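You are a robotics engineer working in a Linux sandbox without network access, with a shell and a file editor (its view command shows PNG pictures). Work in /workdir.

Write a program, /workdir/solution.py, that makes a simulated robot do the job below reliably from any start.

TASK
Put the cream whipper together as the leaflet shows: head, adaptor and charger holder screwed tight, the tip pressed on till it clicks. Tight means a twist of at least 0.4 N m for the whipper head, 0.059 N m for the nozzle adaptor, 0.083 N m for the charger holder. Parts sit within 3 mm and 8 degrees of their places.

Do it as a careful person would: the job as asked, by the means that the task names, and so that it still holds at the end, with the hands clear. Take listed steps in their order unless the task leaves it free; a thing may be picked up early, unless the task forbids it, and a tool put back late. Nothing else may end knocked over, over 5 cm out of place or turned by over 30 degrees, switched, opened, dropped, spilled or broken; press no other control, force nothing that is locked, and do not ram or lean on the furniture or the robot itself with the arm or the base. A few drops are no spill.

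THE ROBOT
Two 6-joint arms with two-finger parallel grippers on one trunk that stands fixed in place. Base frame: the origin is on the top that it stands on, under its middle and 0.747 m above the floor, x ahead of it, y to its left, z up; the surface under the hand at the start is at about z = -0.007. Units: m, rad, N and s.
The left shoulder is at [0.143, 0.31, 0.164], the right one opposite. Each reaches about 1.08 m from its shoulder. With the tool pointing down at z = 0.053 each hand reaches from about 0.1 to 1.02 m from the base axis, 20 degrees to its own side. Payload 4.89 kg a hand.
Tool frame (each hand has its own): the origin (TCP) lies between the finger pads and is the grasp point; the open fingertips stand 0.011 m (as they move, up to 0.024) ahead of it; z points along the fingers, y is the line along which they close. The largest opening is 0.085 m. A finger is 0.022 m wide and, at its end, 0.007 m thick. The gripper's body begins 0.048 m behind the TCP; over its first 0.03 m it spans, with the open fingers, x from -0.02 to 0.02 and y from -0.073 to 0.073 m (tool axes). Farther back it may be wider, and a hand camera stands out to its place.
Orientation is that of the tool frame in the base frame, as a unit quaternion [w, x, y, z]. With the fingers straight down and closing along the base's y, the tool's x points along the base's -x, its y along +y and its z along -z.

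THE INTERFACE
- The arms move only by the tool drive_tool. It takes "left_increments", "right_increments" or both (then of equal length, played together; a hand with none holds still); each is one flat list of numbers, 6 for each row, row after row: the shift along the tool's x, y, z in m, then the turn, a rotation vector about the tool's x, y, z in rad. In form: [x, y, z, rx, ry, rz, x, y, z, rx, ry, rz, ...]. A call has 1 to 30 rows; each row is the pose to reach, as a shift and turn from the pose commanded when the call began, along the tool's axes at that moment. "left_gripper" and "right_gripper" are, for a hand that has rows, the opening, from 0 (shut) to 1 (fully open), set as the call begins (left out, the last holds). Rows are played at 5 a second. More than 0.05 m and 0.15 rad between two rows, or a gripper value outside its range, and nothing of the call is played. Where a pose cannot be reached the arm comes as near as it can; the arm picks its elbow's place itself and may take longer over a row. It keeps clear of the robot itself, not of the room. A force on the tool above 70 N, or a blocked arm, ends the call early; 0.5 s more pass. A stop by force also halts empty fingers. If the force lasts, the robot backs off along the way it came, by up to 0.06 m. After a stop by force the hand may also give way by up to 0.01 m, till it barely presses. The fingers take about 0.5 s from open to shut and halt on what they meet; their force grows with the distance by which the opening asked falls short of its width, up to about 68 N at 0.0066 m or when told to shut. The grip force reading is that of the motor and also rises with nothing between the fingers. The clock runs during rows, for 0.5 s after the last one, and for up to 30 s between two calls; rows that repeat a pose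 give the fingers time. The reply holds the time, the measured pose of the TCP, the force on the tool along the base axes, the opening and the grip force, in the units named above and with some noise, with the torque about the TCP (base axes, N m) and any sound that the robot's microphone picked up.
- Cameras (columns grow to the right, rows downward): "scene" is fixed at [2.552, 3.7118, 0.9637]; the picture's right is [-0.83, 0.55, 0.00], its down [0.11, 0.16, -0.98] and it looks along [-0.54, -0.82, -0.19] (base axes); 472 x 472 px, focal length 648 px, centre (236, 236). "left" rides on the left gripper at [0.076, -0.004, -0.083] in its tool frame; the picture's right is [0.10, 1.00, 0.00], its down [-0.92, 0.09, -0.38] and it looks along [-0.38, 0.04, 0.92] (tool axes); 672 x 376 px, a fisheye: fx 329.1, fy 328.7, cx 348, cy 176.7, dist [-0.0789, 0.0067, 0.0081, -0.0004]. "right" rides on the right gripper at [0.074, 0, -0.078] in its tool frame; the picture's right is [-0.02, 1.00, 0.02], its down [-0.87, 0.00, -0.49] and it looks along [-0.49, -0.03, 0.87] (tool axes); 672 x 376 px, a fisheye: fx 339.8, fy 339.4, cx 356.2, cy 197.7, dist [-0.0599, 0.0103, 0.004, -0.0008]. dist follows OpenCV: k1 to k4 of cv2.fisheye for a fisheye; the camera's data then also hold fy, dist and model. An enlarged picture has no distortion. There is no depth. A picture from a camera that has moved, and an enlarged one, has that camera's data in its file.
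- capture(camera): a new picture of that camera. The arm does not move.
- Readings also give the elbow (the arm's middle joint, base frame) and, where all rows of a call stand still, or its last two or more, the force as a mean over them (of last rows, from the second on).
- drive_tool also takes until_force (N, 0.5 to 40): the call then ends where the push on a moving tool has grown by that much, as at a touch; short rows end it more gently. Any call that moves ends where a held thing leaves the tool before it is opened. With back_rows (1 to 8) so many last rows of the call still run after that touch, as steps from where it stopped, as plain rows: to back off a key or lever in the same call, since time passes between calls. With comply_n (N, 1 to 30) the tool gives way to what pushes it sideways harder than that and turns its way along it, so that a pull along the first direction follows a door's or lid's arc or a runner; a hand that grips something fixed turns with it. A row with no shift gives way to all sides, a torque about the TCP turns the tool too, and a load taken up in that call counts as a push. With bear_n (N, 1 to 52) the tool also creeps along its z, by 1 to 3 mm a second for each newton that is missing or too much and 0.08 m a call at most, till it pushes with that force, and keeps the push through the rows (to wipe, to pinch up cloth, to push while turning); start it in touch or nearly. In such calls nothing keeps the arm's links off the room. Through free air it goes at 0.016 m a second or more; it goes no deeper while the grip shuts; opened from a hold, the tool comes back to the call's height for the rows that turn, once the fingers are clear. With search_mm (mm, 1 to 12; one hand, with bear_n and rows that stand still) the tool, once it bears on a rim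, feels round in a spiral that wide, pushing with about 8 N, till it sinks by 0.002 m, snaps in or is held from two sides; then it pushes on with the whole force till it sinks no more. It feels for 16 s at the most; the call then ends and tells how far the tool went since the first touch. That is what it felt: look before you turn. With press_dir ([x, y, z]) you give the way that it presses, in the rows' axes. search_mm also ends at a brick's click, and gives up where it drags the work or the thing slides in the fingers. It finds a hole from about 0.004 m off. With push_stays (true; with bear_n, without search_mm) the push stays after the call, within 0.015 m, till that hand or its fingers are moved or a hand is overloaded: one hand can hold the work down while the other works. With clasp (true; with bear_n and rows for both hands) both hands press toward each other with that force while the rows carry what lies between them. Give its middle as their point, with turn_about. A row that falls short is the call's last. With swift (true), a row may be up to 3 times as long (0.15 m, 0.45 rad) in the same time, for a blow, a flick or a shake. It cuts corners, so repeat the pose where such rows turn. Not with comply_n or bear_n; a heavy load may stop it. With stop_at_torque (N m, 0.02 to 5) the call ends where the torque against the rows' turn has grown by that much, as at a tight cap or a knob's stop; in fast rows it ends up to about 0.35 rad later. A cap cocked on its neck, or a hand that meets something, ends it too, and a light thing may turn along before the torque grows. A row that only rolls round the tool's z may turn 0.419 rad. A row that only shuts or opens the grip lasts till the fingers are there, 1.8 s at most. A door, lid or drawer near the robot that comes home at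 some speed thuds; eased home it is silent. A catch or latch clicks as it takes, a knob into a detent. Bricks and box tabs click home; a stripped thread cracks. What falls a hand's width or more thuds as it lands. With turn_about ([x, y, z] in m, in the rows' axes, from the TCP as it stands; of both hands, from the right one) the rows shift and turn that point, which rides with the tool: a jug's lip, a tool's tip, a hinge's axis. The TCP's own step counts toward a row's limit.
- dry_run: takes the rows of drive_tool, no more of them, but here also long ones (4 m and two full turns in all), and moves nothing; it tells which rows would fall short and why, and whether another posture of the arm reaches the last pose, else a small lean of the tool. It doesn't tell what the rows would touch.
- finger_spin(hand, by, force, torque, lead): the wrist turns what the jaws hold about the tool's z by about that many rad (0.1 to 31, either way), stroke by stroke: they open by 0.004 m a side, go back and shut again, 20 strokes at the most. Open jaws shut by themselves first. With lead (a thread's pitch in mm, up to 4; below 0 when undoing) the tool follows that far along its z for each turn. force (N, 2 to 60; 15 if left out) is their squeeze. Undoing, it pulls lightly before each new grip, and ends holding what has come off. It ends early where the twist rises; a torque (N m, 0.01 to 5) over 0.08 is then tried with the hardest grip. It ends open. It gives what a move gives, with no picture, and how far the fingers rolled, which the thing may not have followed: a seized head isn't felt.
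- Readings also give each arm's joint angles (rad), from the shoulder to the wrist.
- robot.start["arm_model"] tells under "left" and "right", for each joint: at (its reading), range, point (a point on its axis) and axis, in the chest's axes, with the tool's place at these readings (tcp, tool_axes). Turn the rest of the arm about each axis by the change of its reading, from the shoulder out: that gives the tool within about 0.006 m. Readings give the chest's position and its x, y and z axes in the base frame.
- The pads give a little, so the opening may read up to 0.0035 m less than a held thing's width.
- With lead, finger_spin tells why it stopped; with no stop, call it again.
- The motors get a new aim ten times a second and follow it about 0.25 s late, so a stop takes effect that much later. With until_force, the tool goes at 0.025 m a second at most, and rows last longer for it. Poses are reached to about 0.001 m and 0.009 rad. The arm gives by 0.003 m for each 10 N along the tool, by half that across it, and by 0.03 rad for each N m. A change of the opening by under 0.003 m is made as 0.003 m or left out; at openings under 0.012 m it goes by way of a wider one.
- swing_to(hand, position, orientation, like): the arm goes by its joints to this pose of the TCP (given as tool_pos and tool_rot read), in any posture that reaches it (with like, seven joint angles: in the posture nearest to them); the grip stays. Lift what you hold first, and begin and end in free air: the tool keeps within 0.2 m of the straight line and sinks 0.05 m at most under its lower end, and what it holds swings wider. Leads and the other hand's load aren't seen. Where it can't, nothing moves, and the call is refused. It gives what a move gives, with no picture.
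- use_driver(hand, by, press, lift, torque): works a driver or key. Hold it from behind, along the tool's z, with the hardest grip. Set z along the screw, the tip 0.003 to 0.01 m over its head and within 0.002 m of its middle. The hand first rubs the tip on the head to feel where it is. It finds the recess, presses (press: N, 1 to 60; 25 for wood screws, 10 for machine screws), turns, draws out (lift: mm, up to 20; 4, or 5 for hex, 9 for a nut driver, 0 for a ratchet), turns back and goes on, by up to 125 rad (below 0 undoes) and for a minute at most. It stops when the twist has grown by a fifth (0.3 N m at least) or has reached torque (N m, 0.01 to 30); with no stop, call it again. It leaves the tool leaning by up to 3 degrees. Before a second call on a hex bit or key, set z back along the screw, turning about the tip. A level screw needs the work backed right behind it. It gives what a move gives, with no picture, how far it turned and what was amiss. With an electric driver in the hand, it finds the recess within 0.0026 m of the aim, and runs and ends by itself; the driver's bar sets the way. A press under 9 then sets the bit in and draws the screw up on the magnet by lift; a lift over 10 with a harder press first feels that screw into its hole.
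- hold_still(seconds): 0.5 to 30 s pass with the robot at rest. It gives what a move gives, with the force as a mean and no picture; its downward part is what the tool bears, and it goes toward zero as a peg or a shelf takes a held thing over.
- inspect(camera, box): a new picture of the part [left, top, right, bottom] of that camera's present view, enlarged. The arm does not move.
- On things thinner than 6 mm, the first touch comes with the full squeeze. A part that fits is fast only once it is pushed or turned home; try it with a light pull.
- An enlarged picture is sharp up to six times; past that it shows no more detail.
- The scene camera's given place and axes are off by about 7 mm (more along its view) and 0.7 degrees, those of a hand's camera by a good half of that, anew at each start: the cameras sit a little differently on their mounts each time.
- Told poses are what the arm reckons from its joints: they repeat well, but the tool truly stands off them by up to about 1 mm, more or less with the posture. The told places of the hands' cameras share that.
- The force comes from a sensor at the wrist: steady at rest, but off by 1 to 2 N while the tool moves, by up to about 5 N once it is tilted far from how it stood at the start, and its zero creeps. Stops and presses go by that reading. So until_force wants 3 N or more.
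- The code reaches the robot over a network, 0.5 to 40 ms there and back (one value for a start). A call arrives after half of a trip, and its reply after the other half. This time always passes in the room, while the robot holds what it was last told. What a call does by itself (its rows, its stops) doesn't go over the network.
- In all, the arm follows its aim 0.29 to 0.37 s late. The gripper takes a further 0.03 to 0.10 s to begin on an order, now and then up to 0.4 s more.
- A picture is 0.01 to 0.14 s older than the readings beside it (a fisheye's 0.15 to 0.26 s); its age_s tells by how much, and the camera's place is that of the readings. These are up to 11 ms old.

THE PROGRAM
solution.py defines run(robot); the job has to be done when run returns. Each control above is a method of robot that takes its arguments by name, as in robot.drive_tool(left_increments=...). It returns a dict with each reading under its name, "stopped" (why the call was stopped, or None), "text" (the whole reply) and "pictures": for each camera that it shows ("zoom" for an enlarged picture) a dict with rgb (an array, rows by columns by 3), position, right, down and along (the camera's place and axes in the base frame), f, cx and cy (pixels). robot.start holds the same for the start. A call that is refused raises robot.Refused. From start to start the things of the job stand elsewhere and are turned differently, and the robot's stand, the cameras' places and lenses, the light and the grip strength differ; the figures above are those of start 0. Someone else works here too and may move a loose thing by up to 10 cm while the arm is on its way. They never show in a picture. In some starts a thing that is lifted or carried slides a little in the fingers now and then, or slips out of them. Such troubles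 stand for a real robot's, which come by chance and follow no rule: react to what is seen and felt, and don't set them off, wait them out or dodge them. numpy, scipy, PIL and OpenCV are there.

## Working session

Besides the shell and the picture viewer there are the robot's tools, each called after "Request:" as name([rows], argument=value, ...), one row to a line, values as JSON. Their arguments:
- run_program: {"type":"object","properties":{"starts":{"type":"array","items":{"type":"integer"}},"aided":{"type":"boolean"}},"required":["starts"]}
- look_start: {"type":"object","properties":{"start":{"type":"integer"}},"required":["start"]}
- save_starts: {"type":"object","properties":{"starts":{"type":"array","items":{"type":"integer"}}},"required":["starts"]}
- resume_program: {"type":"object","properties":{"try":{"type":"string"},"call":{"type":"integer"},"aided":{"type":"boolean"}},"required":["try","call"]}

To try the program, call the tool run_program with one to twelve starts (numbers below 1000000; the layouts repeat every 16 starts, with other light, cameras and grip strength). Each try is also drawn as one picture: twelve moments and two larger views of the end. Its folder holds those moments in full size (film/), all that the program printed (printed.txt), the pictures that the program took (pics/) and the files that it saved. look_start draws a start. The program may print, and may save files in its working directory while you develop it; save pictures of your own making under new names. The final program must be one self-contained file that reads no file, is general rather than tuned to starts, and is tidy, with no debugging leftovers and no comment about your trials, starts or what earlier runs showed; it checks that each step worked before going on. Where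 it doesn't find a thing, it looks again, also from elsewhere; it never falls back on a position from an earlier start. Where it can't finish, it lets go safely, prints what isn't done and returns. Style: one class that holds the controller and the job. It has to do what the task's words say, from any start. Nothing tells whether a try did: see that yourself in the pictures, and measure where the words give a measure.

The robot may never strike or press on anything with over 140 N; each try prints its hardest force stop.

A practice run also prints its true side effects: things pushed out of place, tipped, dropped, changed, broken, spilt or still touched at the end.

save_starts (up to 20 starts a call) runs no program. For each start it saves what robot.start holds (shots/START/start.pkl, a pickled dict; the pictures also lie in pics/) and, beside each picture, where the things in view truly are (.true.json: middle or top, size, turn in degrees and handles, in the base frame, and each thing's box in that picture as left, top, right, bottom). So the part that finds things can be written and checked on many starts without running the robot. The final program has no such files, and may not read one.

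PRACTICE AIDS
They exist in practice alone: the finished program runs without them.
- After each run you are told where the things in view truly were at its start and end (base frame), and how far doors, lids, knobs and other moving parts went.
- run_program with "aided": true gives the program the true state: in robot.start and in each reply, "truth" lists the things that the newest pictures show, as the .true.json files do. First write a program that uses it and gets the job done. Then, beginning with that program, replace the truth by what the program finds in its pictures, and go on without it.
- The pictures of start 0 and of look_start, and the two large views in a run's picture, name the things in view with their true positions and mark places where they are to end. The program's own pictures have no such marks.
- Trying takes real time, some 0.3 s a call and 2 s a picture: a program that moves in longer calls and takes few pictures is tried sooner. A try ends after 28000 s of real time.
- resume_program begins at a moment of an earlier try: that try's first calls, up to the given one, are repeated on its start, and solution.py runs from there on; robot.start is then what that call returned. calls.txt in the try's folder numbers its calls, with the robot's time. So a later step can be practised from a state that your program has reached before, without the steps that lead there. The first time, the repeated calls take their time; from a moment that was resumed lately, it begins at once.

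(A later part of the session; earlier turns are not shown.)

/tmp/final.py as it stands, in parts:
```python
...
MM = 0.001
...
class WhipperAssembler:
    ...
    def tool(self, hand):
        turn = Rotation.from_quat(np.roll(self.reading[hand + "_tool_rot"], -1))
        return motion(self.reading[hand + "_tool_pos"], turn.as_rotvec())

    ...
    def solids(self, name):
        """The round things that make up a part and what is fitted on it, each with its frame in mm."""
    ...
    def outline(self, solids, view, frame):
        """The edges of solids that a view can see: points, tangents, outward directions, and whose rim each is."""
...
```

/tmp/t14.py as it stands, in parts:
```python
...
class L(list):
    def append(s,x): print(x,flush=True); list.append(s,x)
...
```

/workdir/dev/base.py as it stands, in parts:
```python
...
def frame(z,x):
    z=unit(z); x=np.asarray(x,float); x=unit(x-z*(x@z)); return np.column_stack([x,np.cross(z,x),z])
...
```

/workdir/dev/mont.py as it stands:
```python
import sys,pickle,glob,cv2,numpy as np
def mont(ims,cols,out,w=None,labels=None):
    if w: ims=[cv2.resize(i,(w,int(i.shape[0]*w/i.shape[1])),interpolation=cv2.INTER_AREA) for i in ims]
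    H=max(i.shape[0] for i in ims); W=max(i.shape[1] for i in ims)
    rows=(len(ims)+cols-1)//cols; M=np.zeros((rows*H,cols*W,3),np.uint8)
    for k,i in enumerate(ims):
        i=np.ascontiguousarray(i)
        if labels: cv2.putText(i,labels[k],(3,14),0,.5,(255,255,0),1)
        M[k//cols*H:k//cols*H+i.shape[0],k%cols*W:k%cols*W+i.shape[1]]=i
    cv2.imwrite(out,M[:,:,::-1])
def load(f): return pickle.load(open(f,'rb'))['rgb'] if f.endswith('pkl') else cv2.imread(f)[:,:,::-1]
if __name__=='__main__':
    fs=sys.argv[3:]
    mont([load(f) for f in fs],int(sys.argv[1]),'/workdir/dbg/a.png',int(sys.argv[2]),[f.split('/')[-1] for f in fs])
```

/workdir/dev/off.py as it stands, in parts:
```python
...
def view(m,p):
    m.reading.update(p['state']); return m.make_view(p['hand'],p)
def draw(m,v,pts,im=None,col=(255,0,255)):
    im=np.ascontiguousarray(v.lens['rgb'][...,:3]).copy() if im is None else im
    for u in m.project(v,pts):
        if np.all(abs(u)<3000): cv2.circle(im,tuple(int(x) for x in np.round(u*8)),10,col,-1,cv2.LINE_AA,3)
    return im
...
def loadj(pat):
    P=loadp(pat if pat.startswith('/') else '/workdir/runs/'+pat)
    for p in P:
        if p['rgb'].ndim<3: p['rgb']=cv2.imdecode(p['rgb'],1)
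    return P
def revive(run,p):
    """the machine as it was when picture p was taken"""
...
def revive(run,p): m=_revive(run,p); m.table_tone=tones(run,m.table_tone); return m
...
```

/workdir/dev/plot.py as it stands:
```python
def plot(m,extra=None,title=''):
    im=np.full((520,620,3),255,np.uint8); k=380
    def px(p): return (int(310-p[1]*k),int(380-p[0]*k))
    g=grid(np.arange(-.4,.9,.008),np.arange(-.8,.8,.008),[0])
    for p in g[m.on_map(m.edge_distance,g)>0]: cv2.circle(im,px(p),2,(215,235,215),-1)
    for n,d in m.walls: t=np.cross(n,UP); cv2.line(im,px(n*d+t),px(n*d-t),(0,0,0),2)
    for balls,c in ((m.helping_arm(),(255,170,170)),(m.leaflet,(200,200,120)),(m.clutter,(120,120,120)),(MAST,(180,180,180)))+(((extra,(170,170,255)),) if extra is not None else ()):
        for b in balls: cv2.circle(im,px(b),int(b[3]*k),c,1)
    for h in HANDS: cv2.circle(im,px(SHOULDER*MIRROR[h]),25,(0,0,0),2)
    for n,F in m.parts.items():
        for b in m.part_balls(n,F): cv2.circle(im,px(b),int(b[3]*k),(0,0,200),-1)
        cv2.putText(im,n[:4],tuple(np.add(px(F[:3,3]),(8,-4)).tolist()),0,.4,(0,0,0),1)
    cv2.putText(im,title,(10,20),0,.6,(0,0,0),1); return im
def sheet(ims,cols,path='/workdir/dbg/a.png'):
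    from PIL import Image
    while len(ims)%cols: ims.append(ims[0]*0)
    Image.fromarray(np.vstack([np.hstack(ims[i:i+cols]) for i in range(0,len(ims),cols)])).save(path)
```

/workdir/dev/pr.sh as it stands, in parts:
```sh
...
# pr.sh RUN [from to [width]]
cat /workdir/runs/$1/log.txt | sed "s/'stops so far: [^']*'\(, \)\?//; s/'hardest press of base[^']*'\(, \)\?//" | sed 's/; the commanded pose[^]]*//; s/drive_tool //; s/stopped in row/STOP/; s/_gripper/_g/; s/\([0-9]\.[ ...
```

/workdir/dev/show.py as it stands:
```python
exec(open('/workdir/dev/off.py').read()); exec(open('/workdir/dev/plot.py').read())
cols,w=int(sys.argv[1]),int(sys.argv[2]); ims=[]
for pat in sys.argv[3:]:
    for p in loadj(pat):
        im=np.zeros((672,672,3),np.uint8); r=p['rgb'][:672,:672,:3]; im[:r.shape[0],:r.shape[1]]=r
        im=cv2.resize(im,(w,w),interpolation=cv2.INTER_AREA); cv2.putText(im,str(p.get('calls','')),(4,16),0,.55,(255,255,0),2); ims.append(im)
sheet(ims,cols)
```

```bash
cd /workdir; sed -n '/survey/,$p' runs/106_start241/log.txt | sed 's/the force on the tool changed by as much as was asked/touch/; s/stopped in row/row/' | cut -c1-210 | head -230
```

```text
#106 ===== survey True sim 172s real 240s
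#106 SITE True right ('(380.0 0.0 -2.7)', '(194.6 161.4 -2.6)', array([0.14, 0.66, 1.91, 1.  , 0.38, 0.  ])) 18s
#106 RELOCATE bottle
#106 TAKE left bottle lean 0 to axis 0
#110 sight left bottle [0.58] (0.3 -0.1 0.0) 
#113    . L {'until_force': 6} [] (195.2 160.7 98.8) F [-0.3, 0.0, -0.1] M [0.0, -0.03, 0.02] w 0.0732
#114    . L {'left_gripper': 0.0} [] (195.0 160.7 99.0) F [0.4, -1.1, 0.5] M [0.15, 0.12, 0.02] w 0.0604
#117 grip bottle [0.58, 0.58] (0.1 0.2 -0.9) 0.3deg 
#120 grip bottle [0.57, 0.57] (0.2 -0.1 0.4) 0.1deg 
#122    . L {'until_force': 4} ['row 7 (left hand): touch'] (380.6 -0.7 99.4) F [0.0, 0.3, -6.3] M [-0.04, 0.0, 0.01] w 0.06
#131 examine bottle (380.0 -0.1 -2.7) x30 [0.41, 0.08, 0.12, 0.12, 0.09, 0.62]  
#138 sight right bottle [0.55] (-0.8 0.1 0.0) 
#141    . R {'right_gripper': 0.0} [] (385.9 -11.6 69.0) F [-3.1, -4.4, -1.7] M [0.36, 0.09, -0.59] w 0.0604
#148 measure bottle [0.57] (0.6 0.6 0.0) 
#148 TAKE left gasket lean -0 to axis 0
#153 sight left gasket [0.61] (0.0 -0.2 0.0) 
#156    . L {'until_force': 6} [] (234.6 66.4 24.0) F [-0.8, 0.4, 0.4] M [-0.05, -0.11, 0.0] w 0.0592
#157    . L {'left_gripper': 0.0} [] (234.5 66.5 24.9) F [-0.2, -1.0, 2.5] M [0.23, 0.01, 0.0] w 0.022
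#160 grip gasket [0.53, 0.55] (1.6 -0.0 -1.6) 0.4deg 
#163 grip gasket [0.6, 0.6] (0.9 -0.1 -1.0) 0.9deg 
#165    . L {'until_force': 4} ['row 4 (left hand): touch'] (382.7 -0.7 154.7) F [-0.4, -0.1, 0.1] M [0.08, -0.12, -0.06] w 0.022
#165 foot gasket (0.6 0.3 4.1)
#166    . L {'bear_n': 10, 'search_mm': 3} ['the left tool went since the first touch: [-0.0049, -0.0009, -0.0031]', 'row 8 (left hand): it sank and bears again, or is held from two sides'] (377.9 -1.6 151.4) F
#166 foot gasket (-4.1 -0.5 0.7)
#172    . L {'until_force': 4} ['row 7 (left hand): touch'] (380.2 0.0 159.0) F [0.5, 0.0, 1.0] M [-0.02, 0.0, 0.01] w 0.0316
#173    . L {'bear_n': 32} [] (381.3 -0.2 154.7) F [-1.5, 1.9, 31.5] M [0.14, 0.1, -0.21] w 0.0328
#177 RING [(36, 1.0)]
#177 HOME gasket (1.3) 
#177 ===== add gasket True sim 306s real 484s
#184 measure bottle [0.25] (-1.4 -1.3 0.0) 
#184 TAKE left head lean 0 to axis 0
#189 sight left head [0.51] (0.2 -0.2 0.0) 
#192    . L {'until_force': 6} [] (365.2 227.0 23.4) F [0.2, 0.0, -0.7] M [0.01, 0.04, 0.01] w 0.0704
#193    . L {'left_gripper': 0.0} [] (365.1 227.0 23.6) F [-0.1, 0.4, -0.4] M [-0.06, 0.05, -0.01] w 0.0584
#196 grip head [0.58, 0.58] (0.1 0.2 -0.1) 0.7deg 
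#199 grip head [0.57, 0.57] (0.0 -0.0 0.0) 0.0deg 
#201    . L {'until_force': 4} ['row 8 (left hand): touch'] (378.8 -1.1 149.4) F [1.1, -0.3, -2.8] M [0.17, 0.0, 0.02] w 0.0584
#201 foot head (0.3 0.2 -1.2)
#201 foot head (0.3 0.2 -1.2)
#202    . L {'stop_at_torque': 0.3} [] (378.2 -1.1 148.2) F [3.0, 1.3, -5.0] M [0.29, -0.32, 0.03] w 0.0584
#210    . L {'until_force': 6} [] (378.3 -1.3 149.5) F [0.8, -0.9, 0.0] M [0.13, 0.14, 0.0] w 0.07
#211    . L {'left_gripper': 0.0} [] (378.6 -1.0 149.8) F [2.1, 0.1, -0.5] M [-0.09, 0.25, 0.02] w 0.058
#212    . L {'stop_at_torque': 0.3} [] (378.1 -0.8 148.5) F [2.9, 0.6, 0.1] M [0.32, -0.34, 0.04] w 0.058
#213    . L {'stop_at_torque': 0.3} [] (378.0 -1.4 147.1) F [3.7, 2.9, 0.2] M [0.42, -0.19, 0.04] w 0.058
#227    . L {'until_force': 6} [] (378.3 -1.0 146.9) F [-0.1, -0.1, 0.3] M [0.03, -0.01, 0.0] w 0.0704
#228    . L {'left_gripper': 0.0} [] (378.3 -1.2 147.3) F [-0.2, 0.3, 0.7] M [0.03, 0.02, 0.03] w 0.0584
#229    . L {'stop_at_torque': 0.3} [] (378.9 -0.7 146.1) F [3.3, 1.1, -0.2] M [-0.02, -0.23, 0.03] w 0.0584
#230    . L {'stop_at_torque': 0.3} [] (378.6 -1.3 145.1) F [3.6, 1.5, 0.1] M [0.19, -0.17, 0.03] w 0.0584
#244    . L {'until_force': 6} [] (378.1 -1.2 144.3) F [-0.2, 0.1, 0.4] M [0.0, -0.01, 0.01] w 0.0704
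#245    . L {'left_gripper': 0.0} [] (378.3 -1.0 144.6) F [-0.4, 1.2, 1.0] M [0.0, -0.14, -0.01] w 0.0584
#246    . L {'stop_at_torque': 0.3} ['row 28 (left hand): the torque grew by the amount asked'] (378.8 -0.7 143.3) F [2.1, 0.2, -1.0] M [-0.33, 0.21, -0.03] w 0.058
#256    . L {'until_force': 6} [] (378.6 -1.8 143.4) F [0.1, -0.2, 0.0] M [0.03, 0.02, 0.01] w 0.07
#258    . L {'left_gripper': 0.0} [] (378.9 -1.4 143.6) F [0.9, -1.2, -0.1] M [0.39, -0.31, 0.03] w 0.0584
#266 TWIST head 1.08 [0.01, 0.01, 0.15, 0.46, 0.59, 1.09, 1.26]
#273 measure head [0.4, 0.16, 0.4] (0.9 -0.5 0.0) 
#274    . L {'left_gripper': 0.0} [] (377.6 -0.9 209.9) F [-0.5, -0.1, -0.2] M [0.03, -0.07, -0.01] w 0.0
#277    . L {'until_force': 4} ['row 6 (left hand): touch'] (387.3 13.8 181.7) F [0.1, 0.0, 0.1] M [0.0, 0.05, 0.01] w 0.0
#278 HOME head (-0.0) 
#278 ===== add head True sim 494s real 973s
#285 measure head [0.4, 0.17, 0.4] (0.4 -0.3 0.0) 
#285 TAKE left piston lean 0 to axis 0
#290 sight left piston [0.01]  
#290 !! SETBACK RuntimeError('the piston is no longer where it was') sight<take<bring<add<persist
#298 examine piston (311.3 136.7 -2.7) x0 [0.01, 0.01, 0.01, 0.01, 0.01, 0.01]  
#321 examine piston (321.0 219.1 -2.7) x27 [0.08, 0.08, 0.38, 0.37, 0.38, 0.4]  
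#328 measure head [0.43, 0.15, 0.43] (0.5 -0.5 0.0) 
#328 TAKE left piston lean 0 to axis 90
#332 sight left piston [0.47] (0.3 0.2 0.0) 
#335    . L {'until_force': 6} [] (321.1 210.3 24.1) F [-0.5, -0.2, 0.3] M [0.03, -0.07, -0.01] w 0.024
#336    . L {'left_gripper': 0.0} [] (321.1 210.3 24.0) F [-0.3, -0.2, 0.1] M [0.04, -0.04, 0.0] w 0.012
#339 grip piston [0.48, 0.48] (1.1 -0.0 -0.6) 0.6deg 
#342 grip piston [0.51, 0.51] (0.1 -0.0 -0.1) 0.1deg 
#347    . L {'until_force': 4} ['row 8 (left hand): touch'] (400.6 28.4 169.1) F [-1.8, -1.0, 1.2] M [-0.01, 0.04, 0.08] w 0.012
#347 foot piston (0.1 0.2 0.8)
#347 foot piston (0.1 0.2 0.8)
#350    . L {'left_gripper': 0.0} [] (399.5 28.4 219.2) F [-1.4, -0.5, 0.2] M [0.03, 0.0, 0.05] w 0.0
#354    . L {'until_force': 4} ['row 7 (left hand): touch'] (387.7 13.0 193.8) F [-0.2, -0.6, 0.3] M [0.08, -0.04, 0.0] w 0.0
#355    . L {'bear_n': 32} [] (388.0 13.2 193.4) F [-6.0, 2.1, 32.0] M [0.01, 0.08, 0.08] w 0.0
#356    . L {'bear_n': 50} [] (388.2 13.0 193.4) F [-8.6, 7.5, 50.8] M [0.14, 0.13, -0.05] w 0.0
#357 HOME piston (-0.0) 
#357 ===== add piston True sim 610s real 1321s
#364 measure head [0.41, 0.41, 0.41] (0.5 -1.0 0.0) 
#364 TAKE left adaptor lean 15 to axis 75
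#369 sight left adaptor [0.33] (-0.2 -0.1 0.0) 
#372    . L {'until_force': 6} [] (479.4 60.5 25.6) F [-0.7, 0.1, 0.4] M [-0.01, -0.09, -0.02] w 0.032
#373    . L {'left_gripper': 0.0} [] (479.5 60.6 25.6) F [-0.3, 0.0, 0.8] M [0.02, -0.04, -0.02] w 0.0204
#376 grip adaptor [0.35, 0.35] (-0.3 0.1 1.6) 3.1deg 
#379 grip adaptor [0.37, 0.37] (-0.1 -0.2 0.2) 0.2deg 
#383    . L {'until_force': 4} ['row 5 (left hand): touch'] (373.3 23.6 199.2) F [-0.7, -0.6, -0.5] M [-0.09, -0.21, 0.14] w 0.0204
#383 foot adaptor (-0.7 -0.2 19.7)
#384    . L {'bear_n': 10, 'search_mm': 3} ['the left tool went since the first touch: [-0.0025, 0.0022, -0.0121]', 'row 8 (left hand): it sank and bears again, or is held from two sides'] (370.8 26.0 186.9) F 
#384 foot adaptor (-3.3 1.4 7.6)
#391    . L {'until_force': 6} [] (388.2 11.8 189.7) F [-0.6, -0.1, 0.2] M [0.02, -0.08, -0.01] w 0.0324
#392    . L {'left_gripper': 0.0} [] (388.2 11.1 190.1) F [-1.5, -3.0, 1.7] M [0.0, 0.04, -0.01] w 0.0204
#393    . L {'by': 30, 'force': 15, 'torque': 0.1, 'lead': np.float64(2.138)} ['fingers rolled: 17.139', 'strokes: 7', 'stopped: the twist at the wrist rose to the torque asked for'] (387.9 11.3 184.0) F [0.2, 
#395    . L {'left_gripper': 0.0} [] (387.9 11.5 184.1) F [-1.5, 0.1, 1.4] M [0.06, -0.02, -0.02] w 0.0204
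#404 TWIST adaptor 0.29 [-0.01, 0.01, 0.02, 0.01, 0.04, 0.07, 0.28, 0.35]
#405    . L {'left_gripper': 0.0} [] (388.0 11.7 234.2) F [-0.5, -0.4, 0.0] M [0.07, -0.05, -0.03] w 0.0
#408    . L {'until_force': 4} ['row 7 (left hand): touch'] (387.8 12.5 208.2) F [-1.2, -0.9, 2.0] M [0.11, -0.17, 0.0] w 0.0
#409 HOME adaptor (0.5) 
#409 ===== add adaptor True sim 748s real 1736s
#416 measure head [0.23, 0.11, 0.25] (0.1 -1.6 0.0) 
#416 TAKE left charger lean 0 to axis 0
#417    . L {} ['heard: thud'] (380.2 -3.1 224.4) F [-0.3, -0.3, 1.5] M [0.05, -0.04, 0.0] w 0.042
#421 sight left charger [0.4] (-0.2 -0.3 0.0) 
#424    . L {'until_force': 6} [] (202.5 -0.4 58.5) F [-0.4, -0.1, 0.8] M [0.03, -0.06, 0.0] w 0.03
#425    . L {'left_gripper': 0.0} [] (202.4 -0.4 58.7) F [-0.7, 0.2, 0.6] M [-0.01, -0.1, 0.0] w 0.018
#428 grip charger [0.39, 0.39] (0.6 -0.1 0.4) 1.2deg 
#431 grip charger [0.23, 0.27] (1.5 0.1 1.0) 0.4deg 
#439    . L {'until_force': 4} [] (377.9 -21.5 203.8) F [-1.3, -0.5, 0.0] M [0.08, -0.18, 0.01] w 0.0176
#439 foot charger (0.3 -0.2 -1.7)
#439 foot charger (0.3 -0.2 -1.7)
#442    . L {'left_gripper': 0.0} [] (377.6 -21.5 253.7) F [0.1, 0.5, -0.7] M [-0.07, 0.0, -0.02] w 0.0
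#445    . L {'until_force': 4} [] (376.9 -20.0 226.9) F [-0.3, -0.1, 0.9] M [0.02, -0.03, -0.01] w 0.0
#446 !! SETBACK RuntimeError('the charger is not on its seat') feel_top<fasten<add<persist
#470 examine charger (368.9 -50.9 -2.7) x0 [0.04, 0.02, 0.06, 0.05, 0.03, 0.05]  
#494 examine charger (363.4 -48.8 -2.7) x0 [0.03, 0.04, 0.06, 0.05, 0.04, 0.06]  
#497    . L {} ['row 1 (right hand): the held thing left the tool'] (152.7 2.0 372.6) F [-0.8, 0.9, 1.0] M [-0.12, -0.1, -0.01] w 0.0852
#497 !! SETBACK RuntimeError('the left arm did not get through') follow<travel<look_round<search<locate<add<persist
#522 examine charger (392.0 -43.1 -2.7) x0 [0.04, 0.04, 0.07, 0.08, 0.05, 0.08]  
#546 examine charger (401.1 -39.4 -2.7) x0 [0.04, 0.06, 0.09, 0.05, 0.05, 0.09]  
#588 examine charger (-30.4 -108.1 -2.7) x0 [0.01, 0.02, 0.04, 0.04, 0.04, 0.04]  
#596 examine charger (377.1 -20.4 142.7) x0 [0.02, 0.02, 0.06, 0.05, 0.05, 0.06]  
#599 !! SETBACK RuntimeError('the charger is nowhere to be seen') locate<add<persist
#626 examine charger (404.0 -45.5 -2.7) x44 [0.03, 0.06, 0.43, 0.22, 0.08, 0.57]  
#626 SITE True left ('(380.3 -4.4 -2.7)', '(380.3 -4.4 -2.7)', array([ 0.5 ,  0.41,  2.54,  1.38, -1.24,  0.  ])) 1s
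#626 RELOCATE charger
#626 TAKE left charger lean -30 to axis 120
#629 !! SETBACK RuntimeError('the left arm found no free way') go<take<relocate<bring<add<persist
#630 RELOCATE charger
#630 TAKE right charger lean 60 to axis 150
#635 sight right charger [0.53] (0.3 -0.3 0.0) 
#638    . R {'until_force': 6} [] (404.8 -48.6 21.0) F [-3.6, -2.1, -1.3] M [0.3, -0.2, -0.5] w 0.0296
#639    . R {'right_gripper': 0.0} [] (404.8 -48.6 21.1) F [-3.5, -2.6, -1.3] M [0.39, -0.16, -0.52] w 0.0176
#642 grip charger [0.5, 0.53] (-0.2 -0.2 0.6) 1.4deg 
#645 grip charger [0.51, 0.53] (-0.2 0.0 0.1) 0.1deg 
#647    . R {'until_force': 4} ['row 7 (right hand): touch'] (428.3 -326.2 22.8) F [-3.5, -2.1, -0.9] M [0.34, -0.06, -0.48] w 0.0176
#656 examine charger (415.0 -315.2 -2.7) x26 [0.12, 0.09, 0.36, 0.18, 0.08, 0.41]  
#663 sight left head [0.06]  
#663 !! SETBACK RuntimeError('the head is no longer where it was') sight<steady<bring<add<persist
#674 examine bottle (380.2 -4.5 -2.7) x0 [0.04, 0.04, 0.05, 0.06, 0.05, 0.06]  
#698 examine bottle (366.6 233.0 -2.7) x11 [0.04, 0.11, 0.26, 0.08, 0.16, 0.33]  
#706 examine bottle (478.9 26.3 -2.7) x11 [0.07, 0.06, 0.19, 0.2, 0.08, 0.2]  
#715 examine bottle (534.0 -170.8 -2.7) x11 [0.06, 0.06, 0.09, 0.11, 0.13, 0.17]  
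#724 examine bottle (37.0 -82.0 -2.7) x11 [0.09, 0.1, 0.08, 0.1, 0.1, 0.11]  
#749 examine bottle (545.4 -177.3 -2.7) x11 [0.08, 0.07, 0.15, 0.14, 0.11, 0.18]  
#758 examine bottle (50.0 -174.8 -2.7) x11 [0.03, 0.04, 0.04, 0.04, 0.03, 0.04]  
#758 examine bottle (881.2 513.9 -2.7) x11 []  
#767 examine bottle (800.8 367.8 -2.7) x11 [0.03, 0.1, 0.09, 0.06, 0.07, 0.14]  
#793 examine bottle (383.6 32.0 -2.7) x11 [0.04, 0.04, 0.07, 0.04, 0.04, 0.17]  
#801 examine bottle (61.3 0.4 -2.7) x11 [0.11, 0.04, 0.07, 0.1, 0.08, 0.11]  
#811 examine bottle (453.7 -175.1 -2.7) x11 [0.09, 0.03, 0.06, 0.07, 0.06, 0.11]  
#818 examine bottle (516.0 -189.3 -2.7) x11 [0.07, 0.06, 0.12, 0.09, 0.06, 0.12]  
#845 examine bottle (3.3 48.5 -2.7) x11 [0.1, 0.05, 0.14, 0.11, 0.08, 0.16]  
#853 examine bottle (458.2 -34.4 -2.7) x11 [0.08, 0.06, 0.05, 0.06, 0.05, 0.11]  
#861 examine bottle (644.9 629.2 -2.7) x11 [0.02, 0.02, 0.02, 0.02, 0.02, 0.03]  
#869 examine bottle (496.3 -240.2 -2.7) x11 [0.07, 0.04, 0.11, 0.09, 0.1, 0.11]  
#869 SITE True right ('(293.0 228.9 -2.7)', '(293.0 228.9 27.7)', array([ 1.02,  0.59,  2.06,  1.09, -1.54,  0.  ])) 1s
#869 RELOCATE bottle
#869 TAKE left bottle lean 30 to axis 60
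#874 sight left bottle [0.28] (0.9 0.6 0.0) 
#877    . L {'until_force': 6} [] (344.5 306.9 35.9) F [-0.2, 0.8, 1.3] M [-0.01, -0.05, 0.03] w 0.0732
#878    . L {'left_gripper': 0.0} [] (344.7 307.0 36.0) F [-0.3, 3.0, 1.0] M [0.11, 0.06, -0.08] w 0.0584
#881 grip bottle [0.29, 0.29] (-0.6 -0.5 2.6) 1.9deg 
#885 grip bottle [0.35, 0.35] (0.8 -0.1 -1.3) 1.2deg 
#887    . L {'until_force': 4} [] (297.2 221.8 86.8) F [-1.6, -1.3, -5.8] M [-0.29, -0.3, -0.3] w 0.0584
#899 examine bottle (292.7 228.7 -2.7) x0 [0.09, 0.05, 0.08, 0.06, 0.05, 0.12]  
#926 examine bottle (494.3 138.1 -2.7) x0 [0.05, 0.05, 0.09, 0.08, 0.09, 0.17]  
#935 examine bottle (341.6 318.0 -2.7) x11 [0.09, 0.07, 0.3, 0.26, 0.11, 0.36]  
#944 examine bottle (29.2 118.6 -2.7) x11 [0.12, 0.05, 0.11, 0.1, 0.1, 0.14]  
#951 examine bottle (-16.5 102.4 -2.7) x11 [0.13, 0.05, 0.09, 0.05, 0.07, 0.2]  
#978 examine bottle (434.4 31.1 -2.7) x11 [0.06, 0.04, 0.13, 0.08, 0.09, 0.14]  
#985 examine bottle (489.4 -174.7 -2.7) x11 [0.09, 0.05, 0.07, 0.09, 0.06, 0.13]  
#994 examine bottle (-15.4 68.8 -2.7) x11 [0.12, 0.05, 0.13, 0.13, 0.12, 0.14]  
#1002 examine bottle (-14.6 -70.9 -2.7) x11 [0.17, 0.06, 0.1, 0.11, 0.11, 0.18]  
#1005 SITE True right ('(346.4 259.1 -2.7)', '(346.4 259.1 27.7)', array([ 0.68,  0.72,  1.79,  0.94, -0.58,  0.  ])) 1s
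#1005 RELOCATE bottle
#1005 TAKE right bottle lean -15 to axis 75
#1013 sight right bottle [0.35] (0.1 0.2 0.0) 
#1016    . R {'until_force': 6} [] (307.4 336.8 37.4) F [0.9, 0.3, -1.1] M [-0.08, 0.1, -0.02] w 0.0732
#1017    . R {'right_gripper': 0.0} [] (307.3 337.0 37.9) F [1.0, 0.8, -1.1] M [-0.15, 0.14, -0.03] w 0.0604
#1020 grip bottle [0.24, 0.23] (0.8 0.3 1.1) 1.0deg 
#1024 grip bottle [0.22, 0.3] (0.0 -0.0 -0.3) 0.4deg 
#1026    . R {'until_force': 4} ['row 7 (right hand): touch'] (354.2 252.4 85.9) F [-3.5, -3.7, -7.4] M [0.33, 0.12, -0.66] w 0.0604
#1037 examine bottle (346.6 259.0 -2.7) x13 [0.07, 0.05, 0.33, 0.24, 0.13, 0.38]  
#1065 examine bottle (561.8 -153.6 -2.7) x13 [0.1, 0.06, 0.21, 0.19, 0.12, 0.23]  
#1075 examine bottle (30.2 124.0 -2.7) x13 [0.05, 0.08, 0.12, 0.09, 0.05, 0.13]  
#1085 examine bottle (181.8 348.5 -2.7) x13 [0.03, 0.03, 0.07, 0.09, 0.11, 0.11]  
#1093 examine bottle (584.8 -639.7 -2.7) x13 [0.03, 0.02, 0.07, 0.06, 0.04, 0.15]  
#1118 examine bottle (571.8 -165.6 -2.7) x13 [0.09, 0.11, 0.22, 0.23, 0.11, 0.26]  
#1125 examine bottle (529.2 73.1 -2.7) x13 [0.11, 0.06, 0.17, 0.15, 0.09, 0.24]  
#1133 examine bottle (370.7 93.4 -2.7) x13 [0.04, 0.04, 0.06, 0.05, 0.05, 0.07]  
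#1141 examine bottle (173.2 461.0 -2.7) x13 [0.07, 0.07, 0.14, 0.11, 0.16, 0.17]  
#1144 SITE True left ('(418.9 195.2 -2.7)', '(418.9 195.2 27.7)', array([ 0.56,  0.38,  2.63,  1.44, -2.13, -0.  ])) 1s
#1144 RELOCATE bottle
#1144 TAKE left bottle lean 15 to axis 90
#1149 sight left bottle [0.35] (0.8 0.1 0.0) 
#1152    . L {'until_force': 6} [] (364.5 268.9 37.2) F [0.1, 0.7, 2.0] M [-0.14, 0.07, -0.01] w 0.0732
#1153    . L {'left_gripper': 0.0} [] (364.3 268.9 37.4) F [0.0, 0.6, 2.2] M [-0.13, 0.03, -0.01] w 0.0604
#1156 grip bottle [0.32, 0.32] (-1.2 0.4 -0.5) 0.8deg 
#1160 grip bottle [0.2, 0.2] (0.0 0.6 3.4) 2.2deg 
#1162    . L {'until_force': 4} ['row 1 (left hand): touch'] (426.0 201.5 105.3) F [-2.0, -0.7, -5.9] M [0.32, -0.23, 0.07] w 0.0584
#1171 examine bottle (417.3 194.5 -2.7) x0 [0.17, 0.1, 0.08, 0.09, 0.09, 0.2]  
#1196 examine bottle (432.6 199.0 -2.7) x0 [0.15, 0.07, 0.09, 0.08, 0.07, 0.2]  
#1204 examine bottle (568.2 -162.4 -2.7) x0 [0.11, 0.08, 0.12, 0.15, 0.16, 0.17]  
#1212 examine bottle (778.7 297.8 -2.7) x0 [0.03, 0.1, 0.16, 0.16, 0.05, 0.17]  
#1220 examine bottle (155.6 284.6 -2.7) x0 [0.03, 0.06, 0.09, 0.1, 0.06, 0.11]  
#1246 examine bottle (423.2 243.0 -2.7) x0 [0.17, 0.06, 0.08, 0.09, 0.07, 0.2]  
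#1253 examine bottle (46.6 120.5 -2.7) x0 [0.06, 0.04, 0.08, 0.1, 0.06, 0.12]  
#1260 examine bottle (54.2 123.5 -2.7) x0 [0.09, 0.03, 0.07, 0.06, 0.06, 0.11]  
#1267 examine bottle (559.2 -148.0 -2.7) x0 [0.13, 0.06, 0.28, 0.17, 0.12, 0.3]  
#1292 examine bottle (424.2 200.1 -2.7) x0 [0.16, 0.08, 0.09, 0.08, 0.07, 0.2]  
#1301 examine bottle (527.6 46.0 -2.7) x0 [0.06, 0.07, 0.11, 0.11, 0.11, 0.14]  
```

View /workdir/runs/106_start241/film.png

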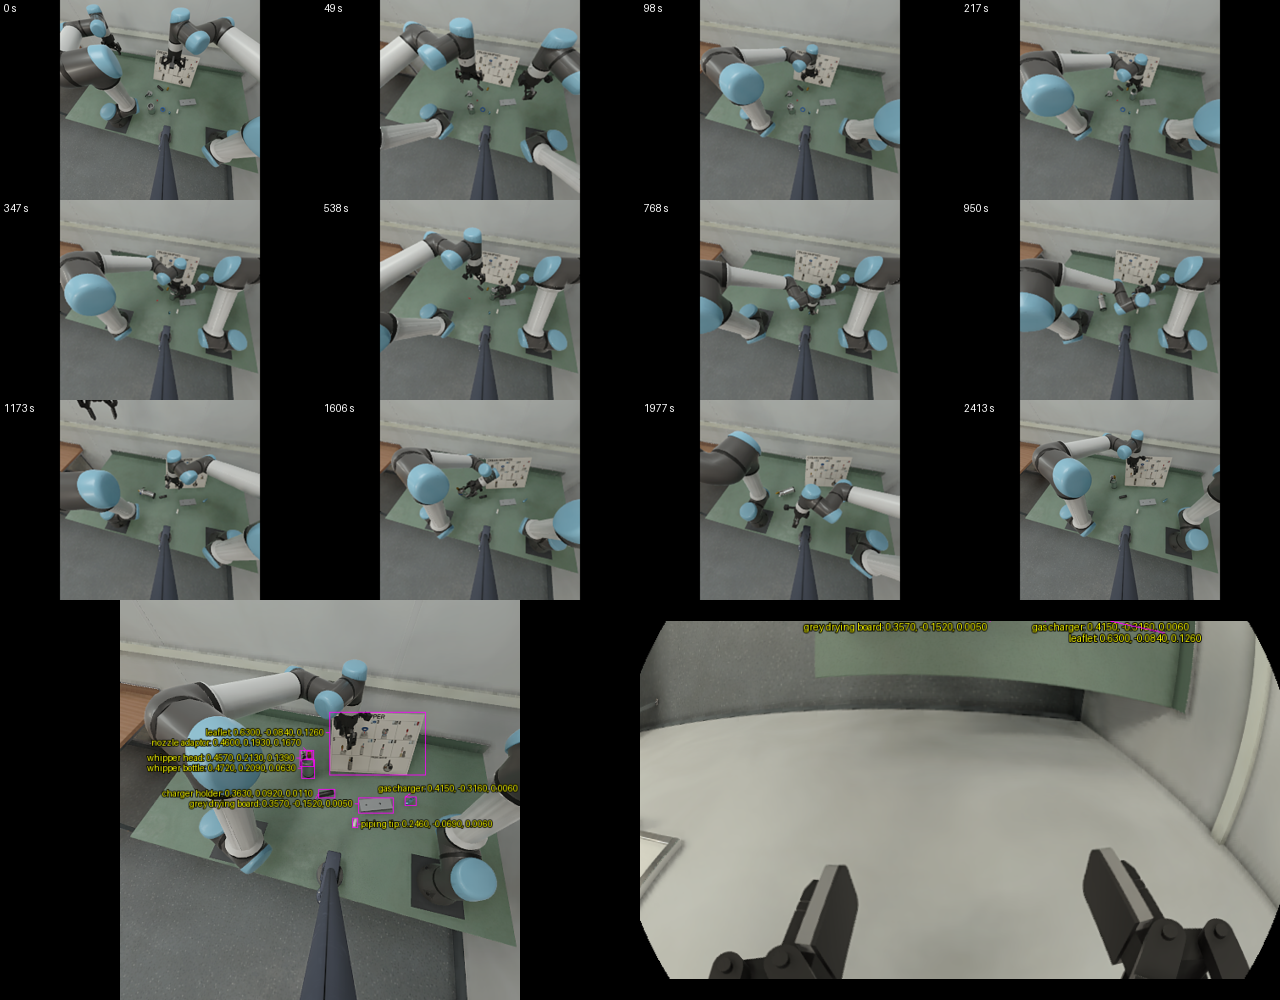

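```bash
cd /workdir/dev; ls ../runs/106_start241 | grep '^p0[1-5]' | tr '\n' ' '; R=106_start241; python3 show.py 5 380 $R/p0177* $R/p0184* $R/p0364* $R/p041*measure_head* $R/p0421* $R/p0431* $R/p045*  ; sed -n 405,420p ../runs/$R/calls.txt
```

```text
p0102_examine_head.pkl p0106_examine_head.pkl p0110_sight_bottle.pkl p0117_measure_grip_bottle.pkl p0120_measure_grip_bottle.pkl p0127_examine_bottle.pkl p0131_examine_bottle.pkl p0138_sight_bottle.pkl p0144_measure_bottle.pkl p0148_measure_bottle.pkl p0153_sight_gasket.pkl p0160_measure_grip_gasket.pkl p0163_measure_grip_gasket.pkl p0177_x_check.pkl p0180_measure_bottle.pkl p0184_measure_bottle.pkl p0189_sight_head.pkl p0196_measure_grip_head.pkl p0199_measure_grip_head.pkl p0269_measure_head.pkl p0273_measure_head.pkl p0281_measure_head.pkl p0285_measure_head.pkl p0290_sight_piston.pkl p0294_examine_piston.pkl p0298_examine_piston.pkl p0302_search_piston.pkl p0305_search_piston.pkl p0308_search_piston.pkl p0311_search_piston.pkl p0314_search_piston.pkl p0317_examine_piston.pkl p0321_examine_piston.pkl p0324_measure_head.pkl p0328_measure_head.pkl p0332_sight_piston.pkl p0339_measure_grip_piston.pkl p0342_measure_grip_piston.pkl p0360_measure_head.pkl p0364_measure_head.pkl p0369_sight_adaptor.pkl p0376_measure_grip_adaptor.pkl p0379_measure_grip_adaptor.pkl p0412_measure_head.pkl p0416_measure_head.pkl p0421_sight_charger.pkl p0428_measure_grip_charger.pkl p0431_measure_grip_charger.pkl p0451_search_charger.pkl p0454_search_charger.pkl p0457_search_charger.pkl p0460_search_charger.pkl p0463_search_charger.pkl p0466_examine_charger.pkl p0470_examine_charger.pkl p0475_search_charger.pkl p0478_search_charger.pkl p0481_search_charger.pkl p0484_search_charger.pkl p0487_search_charger.pkl p0490_examine_charger.pkl p0494_examine_charger.pkl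 p0502_search_charger.pkl p0506_search_charger.pkl p0509_search_charger.pkl p0512_search_charger.pkl p0515_search_charger.pkl p0518_examine_charger.pkl p0522_examine_charger.pkl p0527_search_charger.pkl p0530_search_charger.pkl p0533_search_charger.pkl p0536_search_charger.pkl p0539_search_charger.pkl p0542_examine_charger.pkl p0546_examine_charger.pkl p0550_search_charger.pkl p0553_search_charger.pkl p0556_search_charger.pkl p0559_search_charger.pkl p0562_search_charger.pkl p0568_search_charger.pkl p0571_search_charger.pkl p0574_search_charger.pkl p0577_search_charger.pkl p0580_search_charger.pkl p0584_examine_charger.pkl p0588_examine_charger.pkl p0592_examine_charger.pkl p0596_examine_charger.pkl 405 742.8 s drive_tool
406 743.6 s drive_tool
407 744.4 s drive_tool
408 746.2 s drive_tool
409 747.5 s drive_tool
410 748.6 s drive_tool
411 750.0 s drive_tool
412 750.0 s inspect
413 754.3 s drive_tool
414 757.1 s drive_tool
415 757.9 s drive_tool
416 757.9 s inspect
417 760.4 s drive_tool
418 764.7 s drive_tool
419 766.9 s drive_tool
420 767.9 s hold_still
```

View /workdir/dbg/a.png

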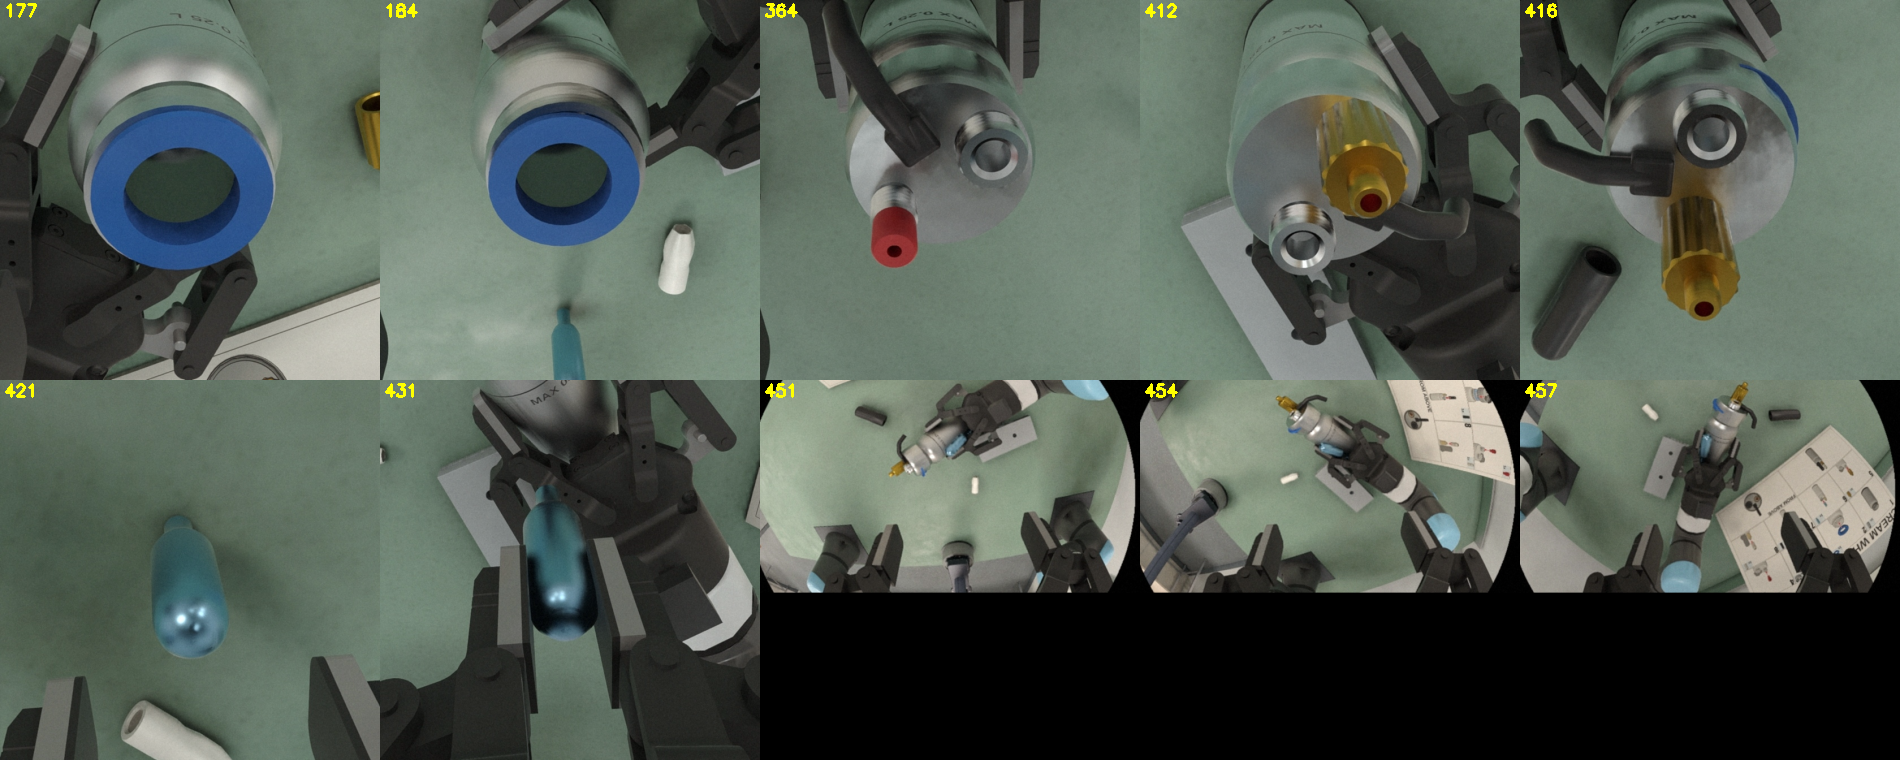

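```bash
cd /workdir/dev; cat > g241.py <<'E'
exec(open('off.py').read())
ims=[]
for run,pat in [('106_start241','p0160*'),('106_start241','p0163*'),('106_start239','p*grip_gasket*'),('103_start225','p0384*')]:
    p=loadj(run+'/'+pat)[-1]; m=revive(run if run[:3]!='103' else '102_start225',p); v=view(m,p); g=m.held[p['hand']]
    F=v.tool@g.frame@np.diag([*(np.array([1,g.squash,1])*MM*m.scale),1])
    ims.append(cv2.resize(draw(m,v,m.outline(m.solids('gasket'),v,F)[0]),(480,480)))
for pat in ('p0177*','p0180*','p0184*','p0199*'):
    p=loadj('106_start241/'+pat)[0]; m=revive('106_start241',p); v=view(m,p)
    ims.append(cv2.resize(p['rgb'],(480,480)))
cv2.imwrite('../dbg/a.png',np.vstack([np.hstack(ims[:4]),np.hstack(ims[4:])])[...,::-1])
E
python3 g241.py; grep "grip gasket.*ERR" ../runs/0[5-9]*/log.txt ../runs/10*/log.txt | sed 's/..\/runs\///; s/.log.txt//' | cut -c1-120 | tail -40; grep -h "foot gasket" ../runs/08[89]*/log.txt ../runs/093*/log.txt ../runs/106*/log.txt | uniq | awk '{printf "%s ",$NF}'
```

```text
098_start230:#235 grip gasket [0.24, 0.31] (1.3 0.4 -0.3) 0.8deg ERR (1.5 0.3 0.9) tilt 179/179
098_start230:#239 grip gasket [0.25, 0.3] (0.6 0.1 -0.5) 0.9deg ERR (-2.7 -0.9 -0.2) tilt 74/76
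098_start230:#283 grip gasket [0.67, 0.67] (0.6 -0.0 -0.7) 0.2deg ERR (-0.2 -1.3 -0.2) tilt 0/0
098_start230:#286 grip gasket [0.67, 0.67] (0.1 0.0 -0.1) 0.1deg ERR (0.3 0.1 0.7) tilt 0/0
098_start232:#143 grip gasket [0.62, 0.62] (-0.0 0.0 0.3) 0.4deg ERR (0.3 0.1 -1.2) tilt 0/0
098_start232:#182 grip gasket [0.51, 0.52] (1.1 0.0 -1.4) 0.3deg ERR (-1.6 0.4 1.3) tilt 0/0
098_start232:#241 grip gasket [0.59, 0.59] (0.7 0.1 -0.9) 1.3deg ERR (-1.0 0.7 0.3) tilt 0/0
098_start232:#244 grip gasket [0.64, 0.64] (0.6 0.0 -0.7) 0.5deg ERR (-1.4 -0.0 0.6) tilt 1/0
098_start233:#151 grip gasket [0.61, 0.61] (1.0 -0.0 -0.6) 1.5deg ERR (-1.2 0.1 0.7) tilt 0/0
098_start233:#213 grip gasket [0.17, 0.2] (0.0 0.0 0.0) 0.0deg ERR (0.9 -0.8 0.2) tilt 180/179
098_start233:#219 grip gasket [0.18, 0.2] (0.0 0.0 0.0) 0.0deg ERR (0.7 1.2 -0.3) tilt 180/179
098_start233:#243 grip gasket [0.21, 0.23] (0.5 0.5 -0.9) 5.4deg ERR (1.7 -0.1 0.9) tilt 174/177
098_start233:#247 grip gasket [0.33, 0.34] (1.2 0.1 0.7) 1.1deg ERR (-3.1 -0.4 0.1) tilt 76/79
098_start233:#288 grip gasket [0.49, 0.49] (1.1 0.0 -1.6) 0.8deg ERR (-1.1 1.1 0.8) tilt 0/0
098_start233:#291 grip gasket [0.48, 0.52] (-0.8 -0.0 -4.9) 0.3deg ERR (-1.0 -0.4 0.4) tilt 0/1
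098_start233:#294 grip gasket [0.5, 0.51] (0.8 0.0 -1.0) 0.6deg ERR (-0.3 -0.3 1.4) tilt 1/1
102_start188:#147 grip gasket [0.5, 0.5] (-0.1 -0.1 -0.4) 1.6deg ERR (-0.6 0.3 -0.3) tilt 0/0
102_start188:#151 grip gasket [0.49, 0.49] (-0.1 -0.0 0.2) 0.4deg ERR (-1.0 0.3 -0.2) tilt 1/0
102_start188:#191 grip gasket [0.65, 0.66] (-0.3 0.0 -0.0) 2.3deg ERR (-0.1 0.0 -0.9) tilt 0/0
102_start188:#194 grip gasket [0.64, 0.64] (0.2 -0.0 -0.3) 0.3deg ERR (0.4 0.1 -0.0) tilt 0/0
102_start224:#333 grip gasket [] (0.0 0.0 0.0) 0.0deg ERR (123.5 53.7 48.1) tilt 0/180
102_start224:#369 grip gasket [0.2, 0.26] (0.1 0.3 -0.4) 3.7deg ERR (-0.8 -0.2 0.2) tilt 176/177
102_start224:#373 grip gasket [0.31, 0.33] (1.0 0.5 -1.5) 2.4deg ERR (-2.9 -0.7 0.2) tilt 72/76
102_start225:#162 grip gasket [0.53, 0.55] (2.0 0.0 -0.9) 1.0deg ERR (-0.4 0.5 1.3) tilt 1/0
102_start225:#165 grip gasket [0.58, 0.58] (1.0 -0.1 -1.1) 0.9deg ERR (-1.6 0.6 2.7) tilt 1/1
102_start226:#173 grip gasket [0.63, 0.63] (-0.5 0.0 0.7) 0.3deg ERR (0.6 0.4 -0.6) tilt 0/0
102_start226:#176 grip gasket [0.64, 0.65] (0.0 0.0 -0.1) 0.1deg ERR (0.2 0.0 0.1) tilt 0/1
102_start227:#188 grip gasket [0.62, 0.62] (0.6 -0.0 -0.0) 0.2deg ERR (0.1 -0.7 -0.1) tilt 0/0
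102_start227:#191 grip gasket [0.67, 0.67] (0.1 -0.0 -0.1) 0.1deg ERR (0.2 -1.0 0.1) tilt 0/1
102_start228:#522 grip gasket [0.69, 0.69] (0.8 0.1 -1.3) 0.3deg ERR (-0.1 0.5 1.1) tilt 0/0
102_start228:#525 grip gasket [0.7, 0.7] (0.3 0.0 -0.3) 0.4deg ERR (-0.6 0.7 1.2) tilt 1/0
102_start233:#165 grip gasket [] (0.0 0.0 0.0) 0.0deg ERR (-0.8 -1.0 -41.2) tilt 0/86
102_start233:#202 grip gasket [0.69, 0.69] (1.7 0.0 0.6) 2.5deg ERR (-0.6 0.0 0.6) tilt 0/0
102_start233:#205 grip gasket [0.66, 0.67] (-0.0 0.1 -0.0) 0.2deg ERR (-0.0 1.2 0.8) tilt 0/0
102_start233:#234 grip gasket [0.61, 0.61] (0.8 0.0 -0.6) 0.2deg ERR (-0.4 1.2 1.0) tilt 0/0
102_start233:#237 grip gasket [0.64, 0.64] (0.4 -0.0 -0.7) 2.2deg ERR (-2.0 0.8 0.9) tilt 1/0
102_start234:#463 grip gasket [0.68, 0.68] (0.3 0.0 0.3) 2.3deg ERR (0.2 -0.1 -0.1) tilt 0/1
102_start234:#466 grip gasket [0.67, 0.67] (0.1 0.0 -0.4) 0.5deg ERR (0.2 0.1 -0.3) tilt 0/1
103_start225:#381 grip gasket [0.71, 0.71] (-1.1 0.0 0.6) 0.6deg ERR (1.0 -0.3 -0.8) tilt 1/1
103_start225:#384 grip gasket [0.68, 0.68] (0.2 -0.0 -0.3) 0.3deg ERR (-0.2 -1.4 0.1) tilt 1/1
2.5) 2.4) -3.1) 0.3) 0.4) 3.6) 2.8) 1.2) 0.7) 0.6) 0.7) 1.7) -0.6) -0.4) 0.8) -2.0) 1.2) 0.8) -0.7) 4.4) -0.6) 1.2) 0.8) 1.6) -0.0) 1.2) 2.6) 0.0) 1.2) -0.6) 2.3) -0.0) 1.1) 1.1) 0.6) 1.3) 0.2) 2.3) 0.7) 1.9) 4.1) 0.7) -0.1) 1.1) 1.7) 1.5) 6.0) 1.0) 
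```

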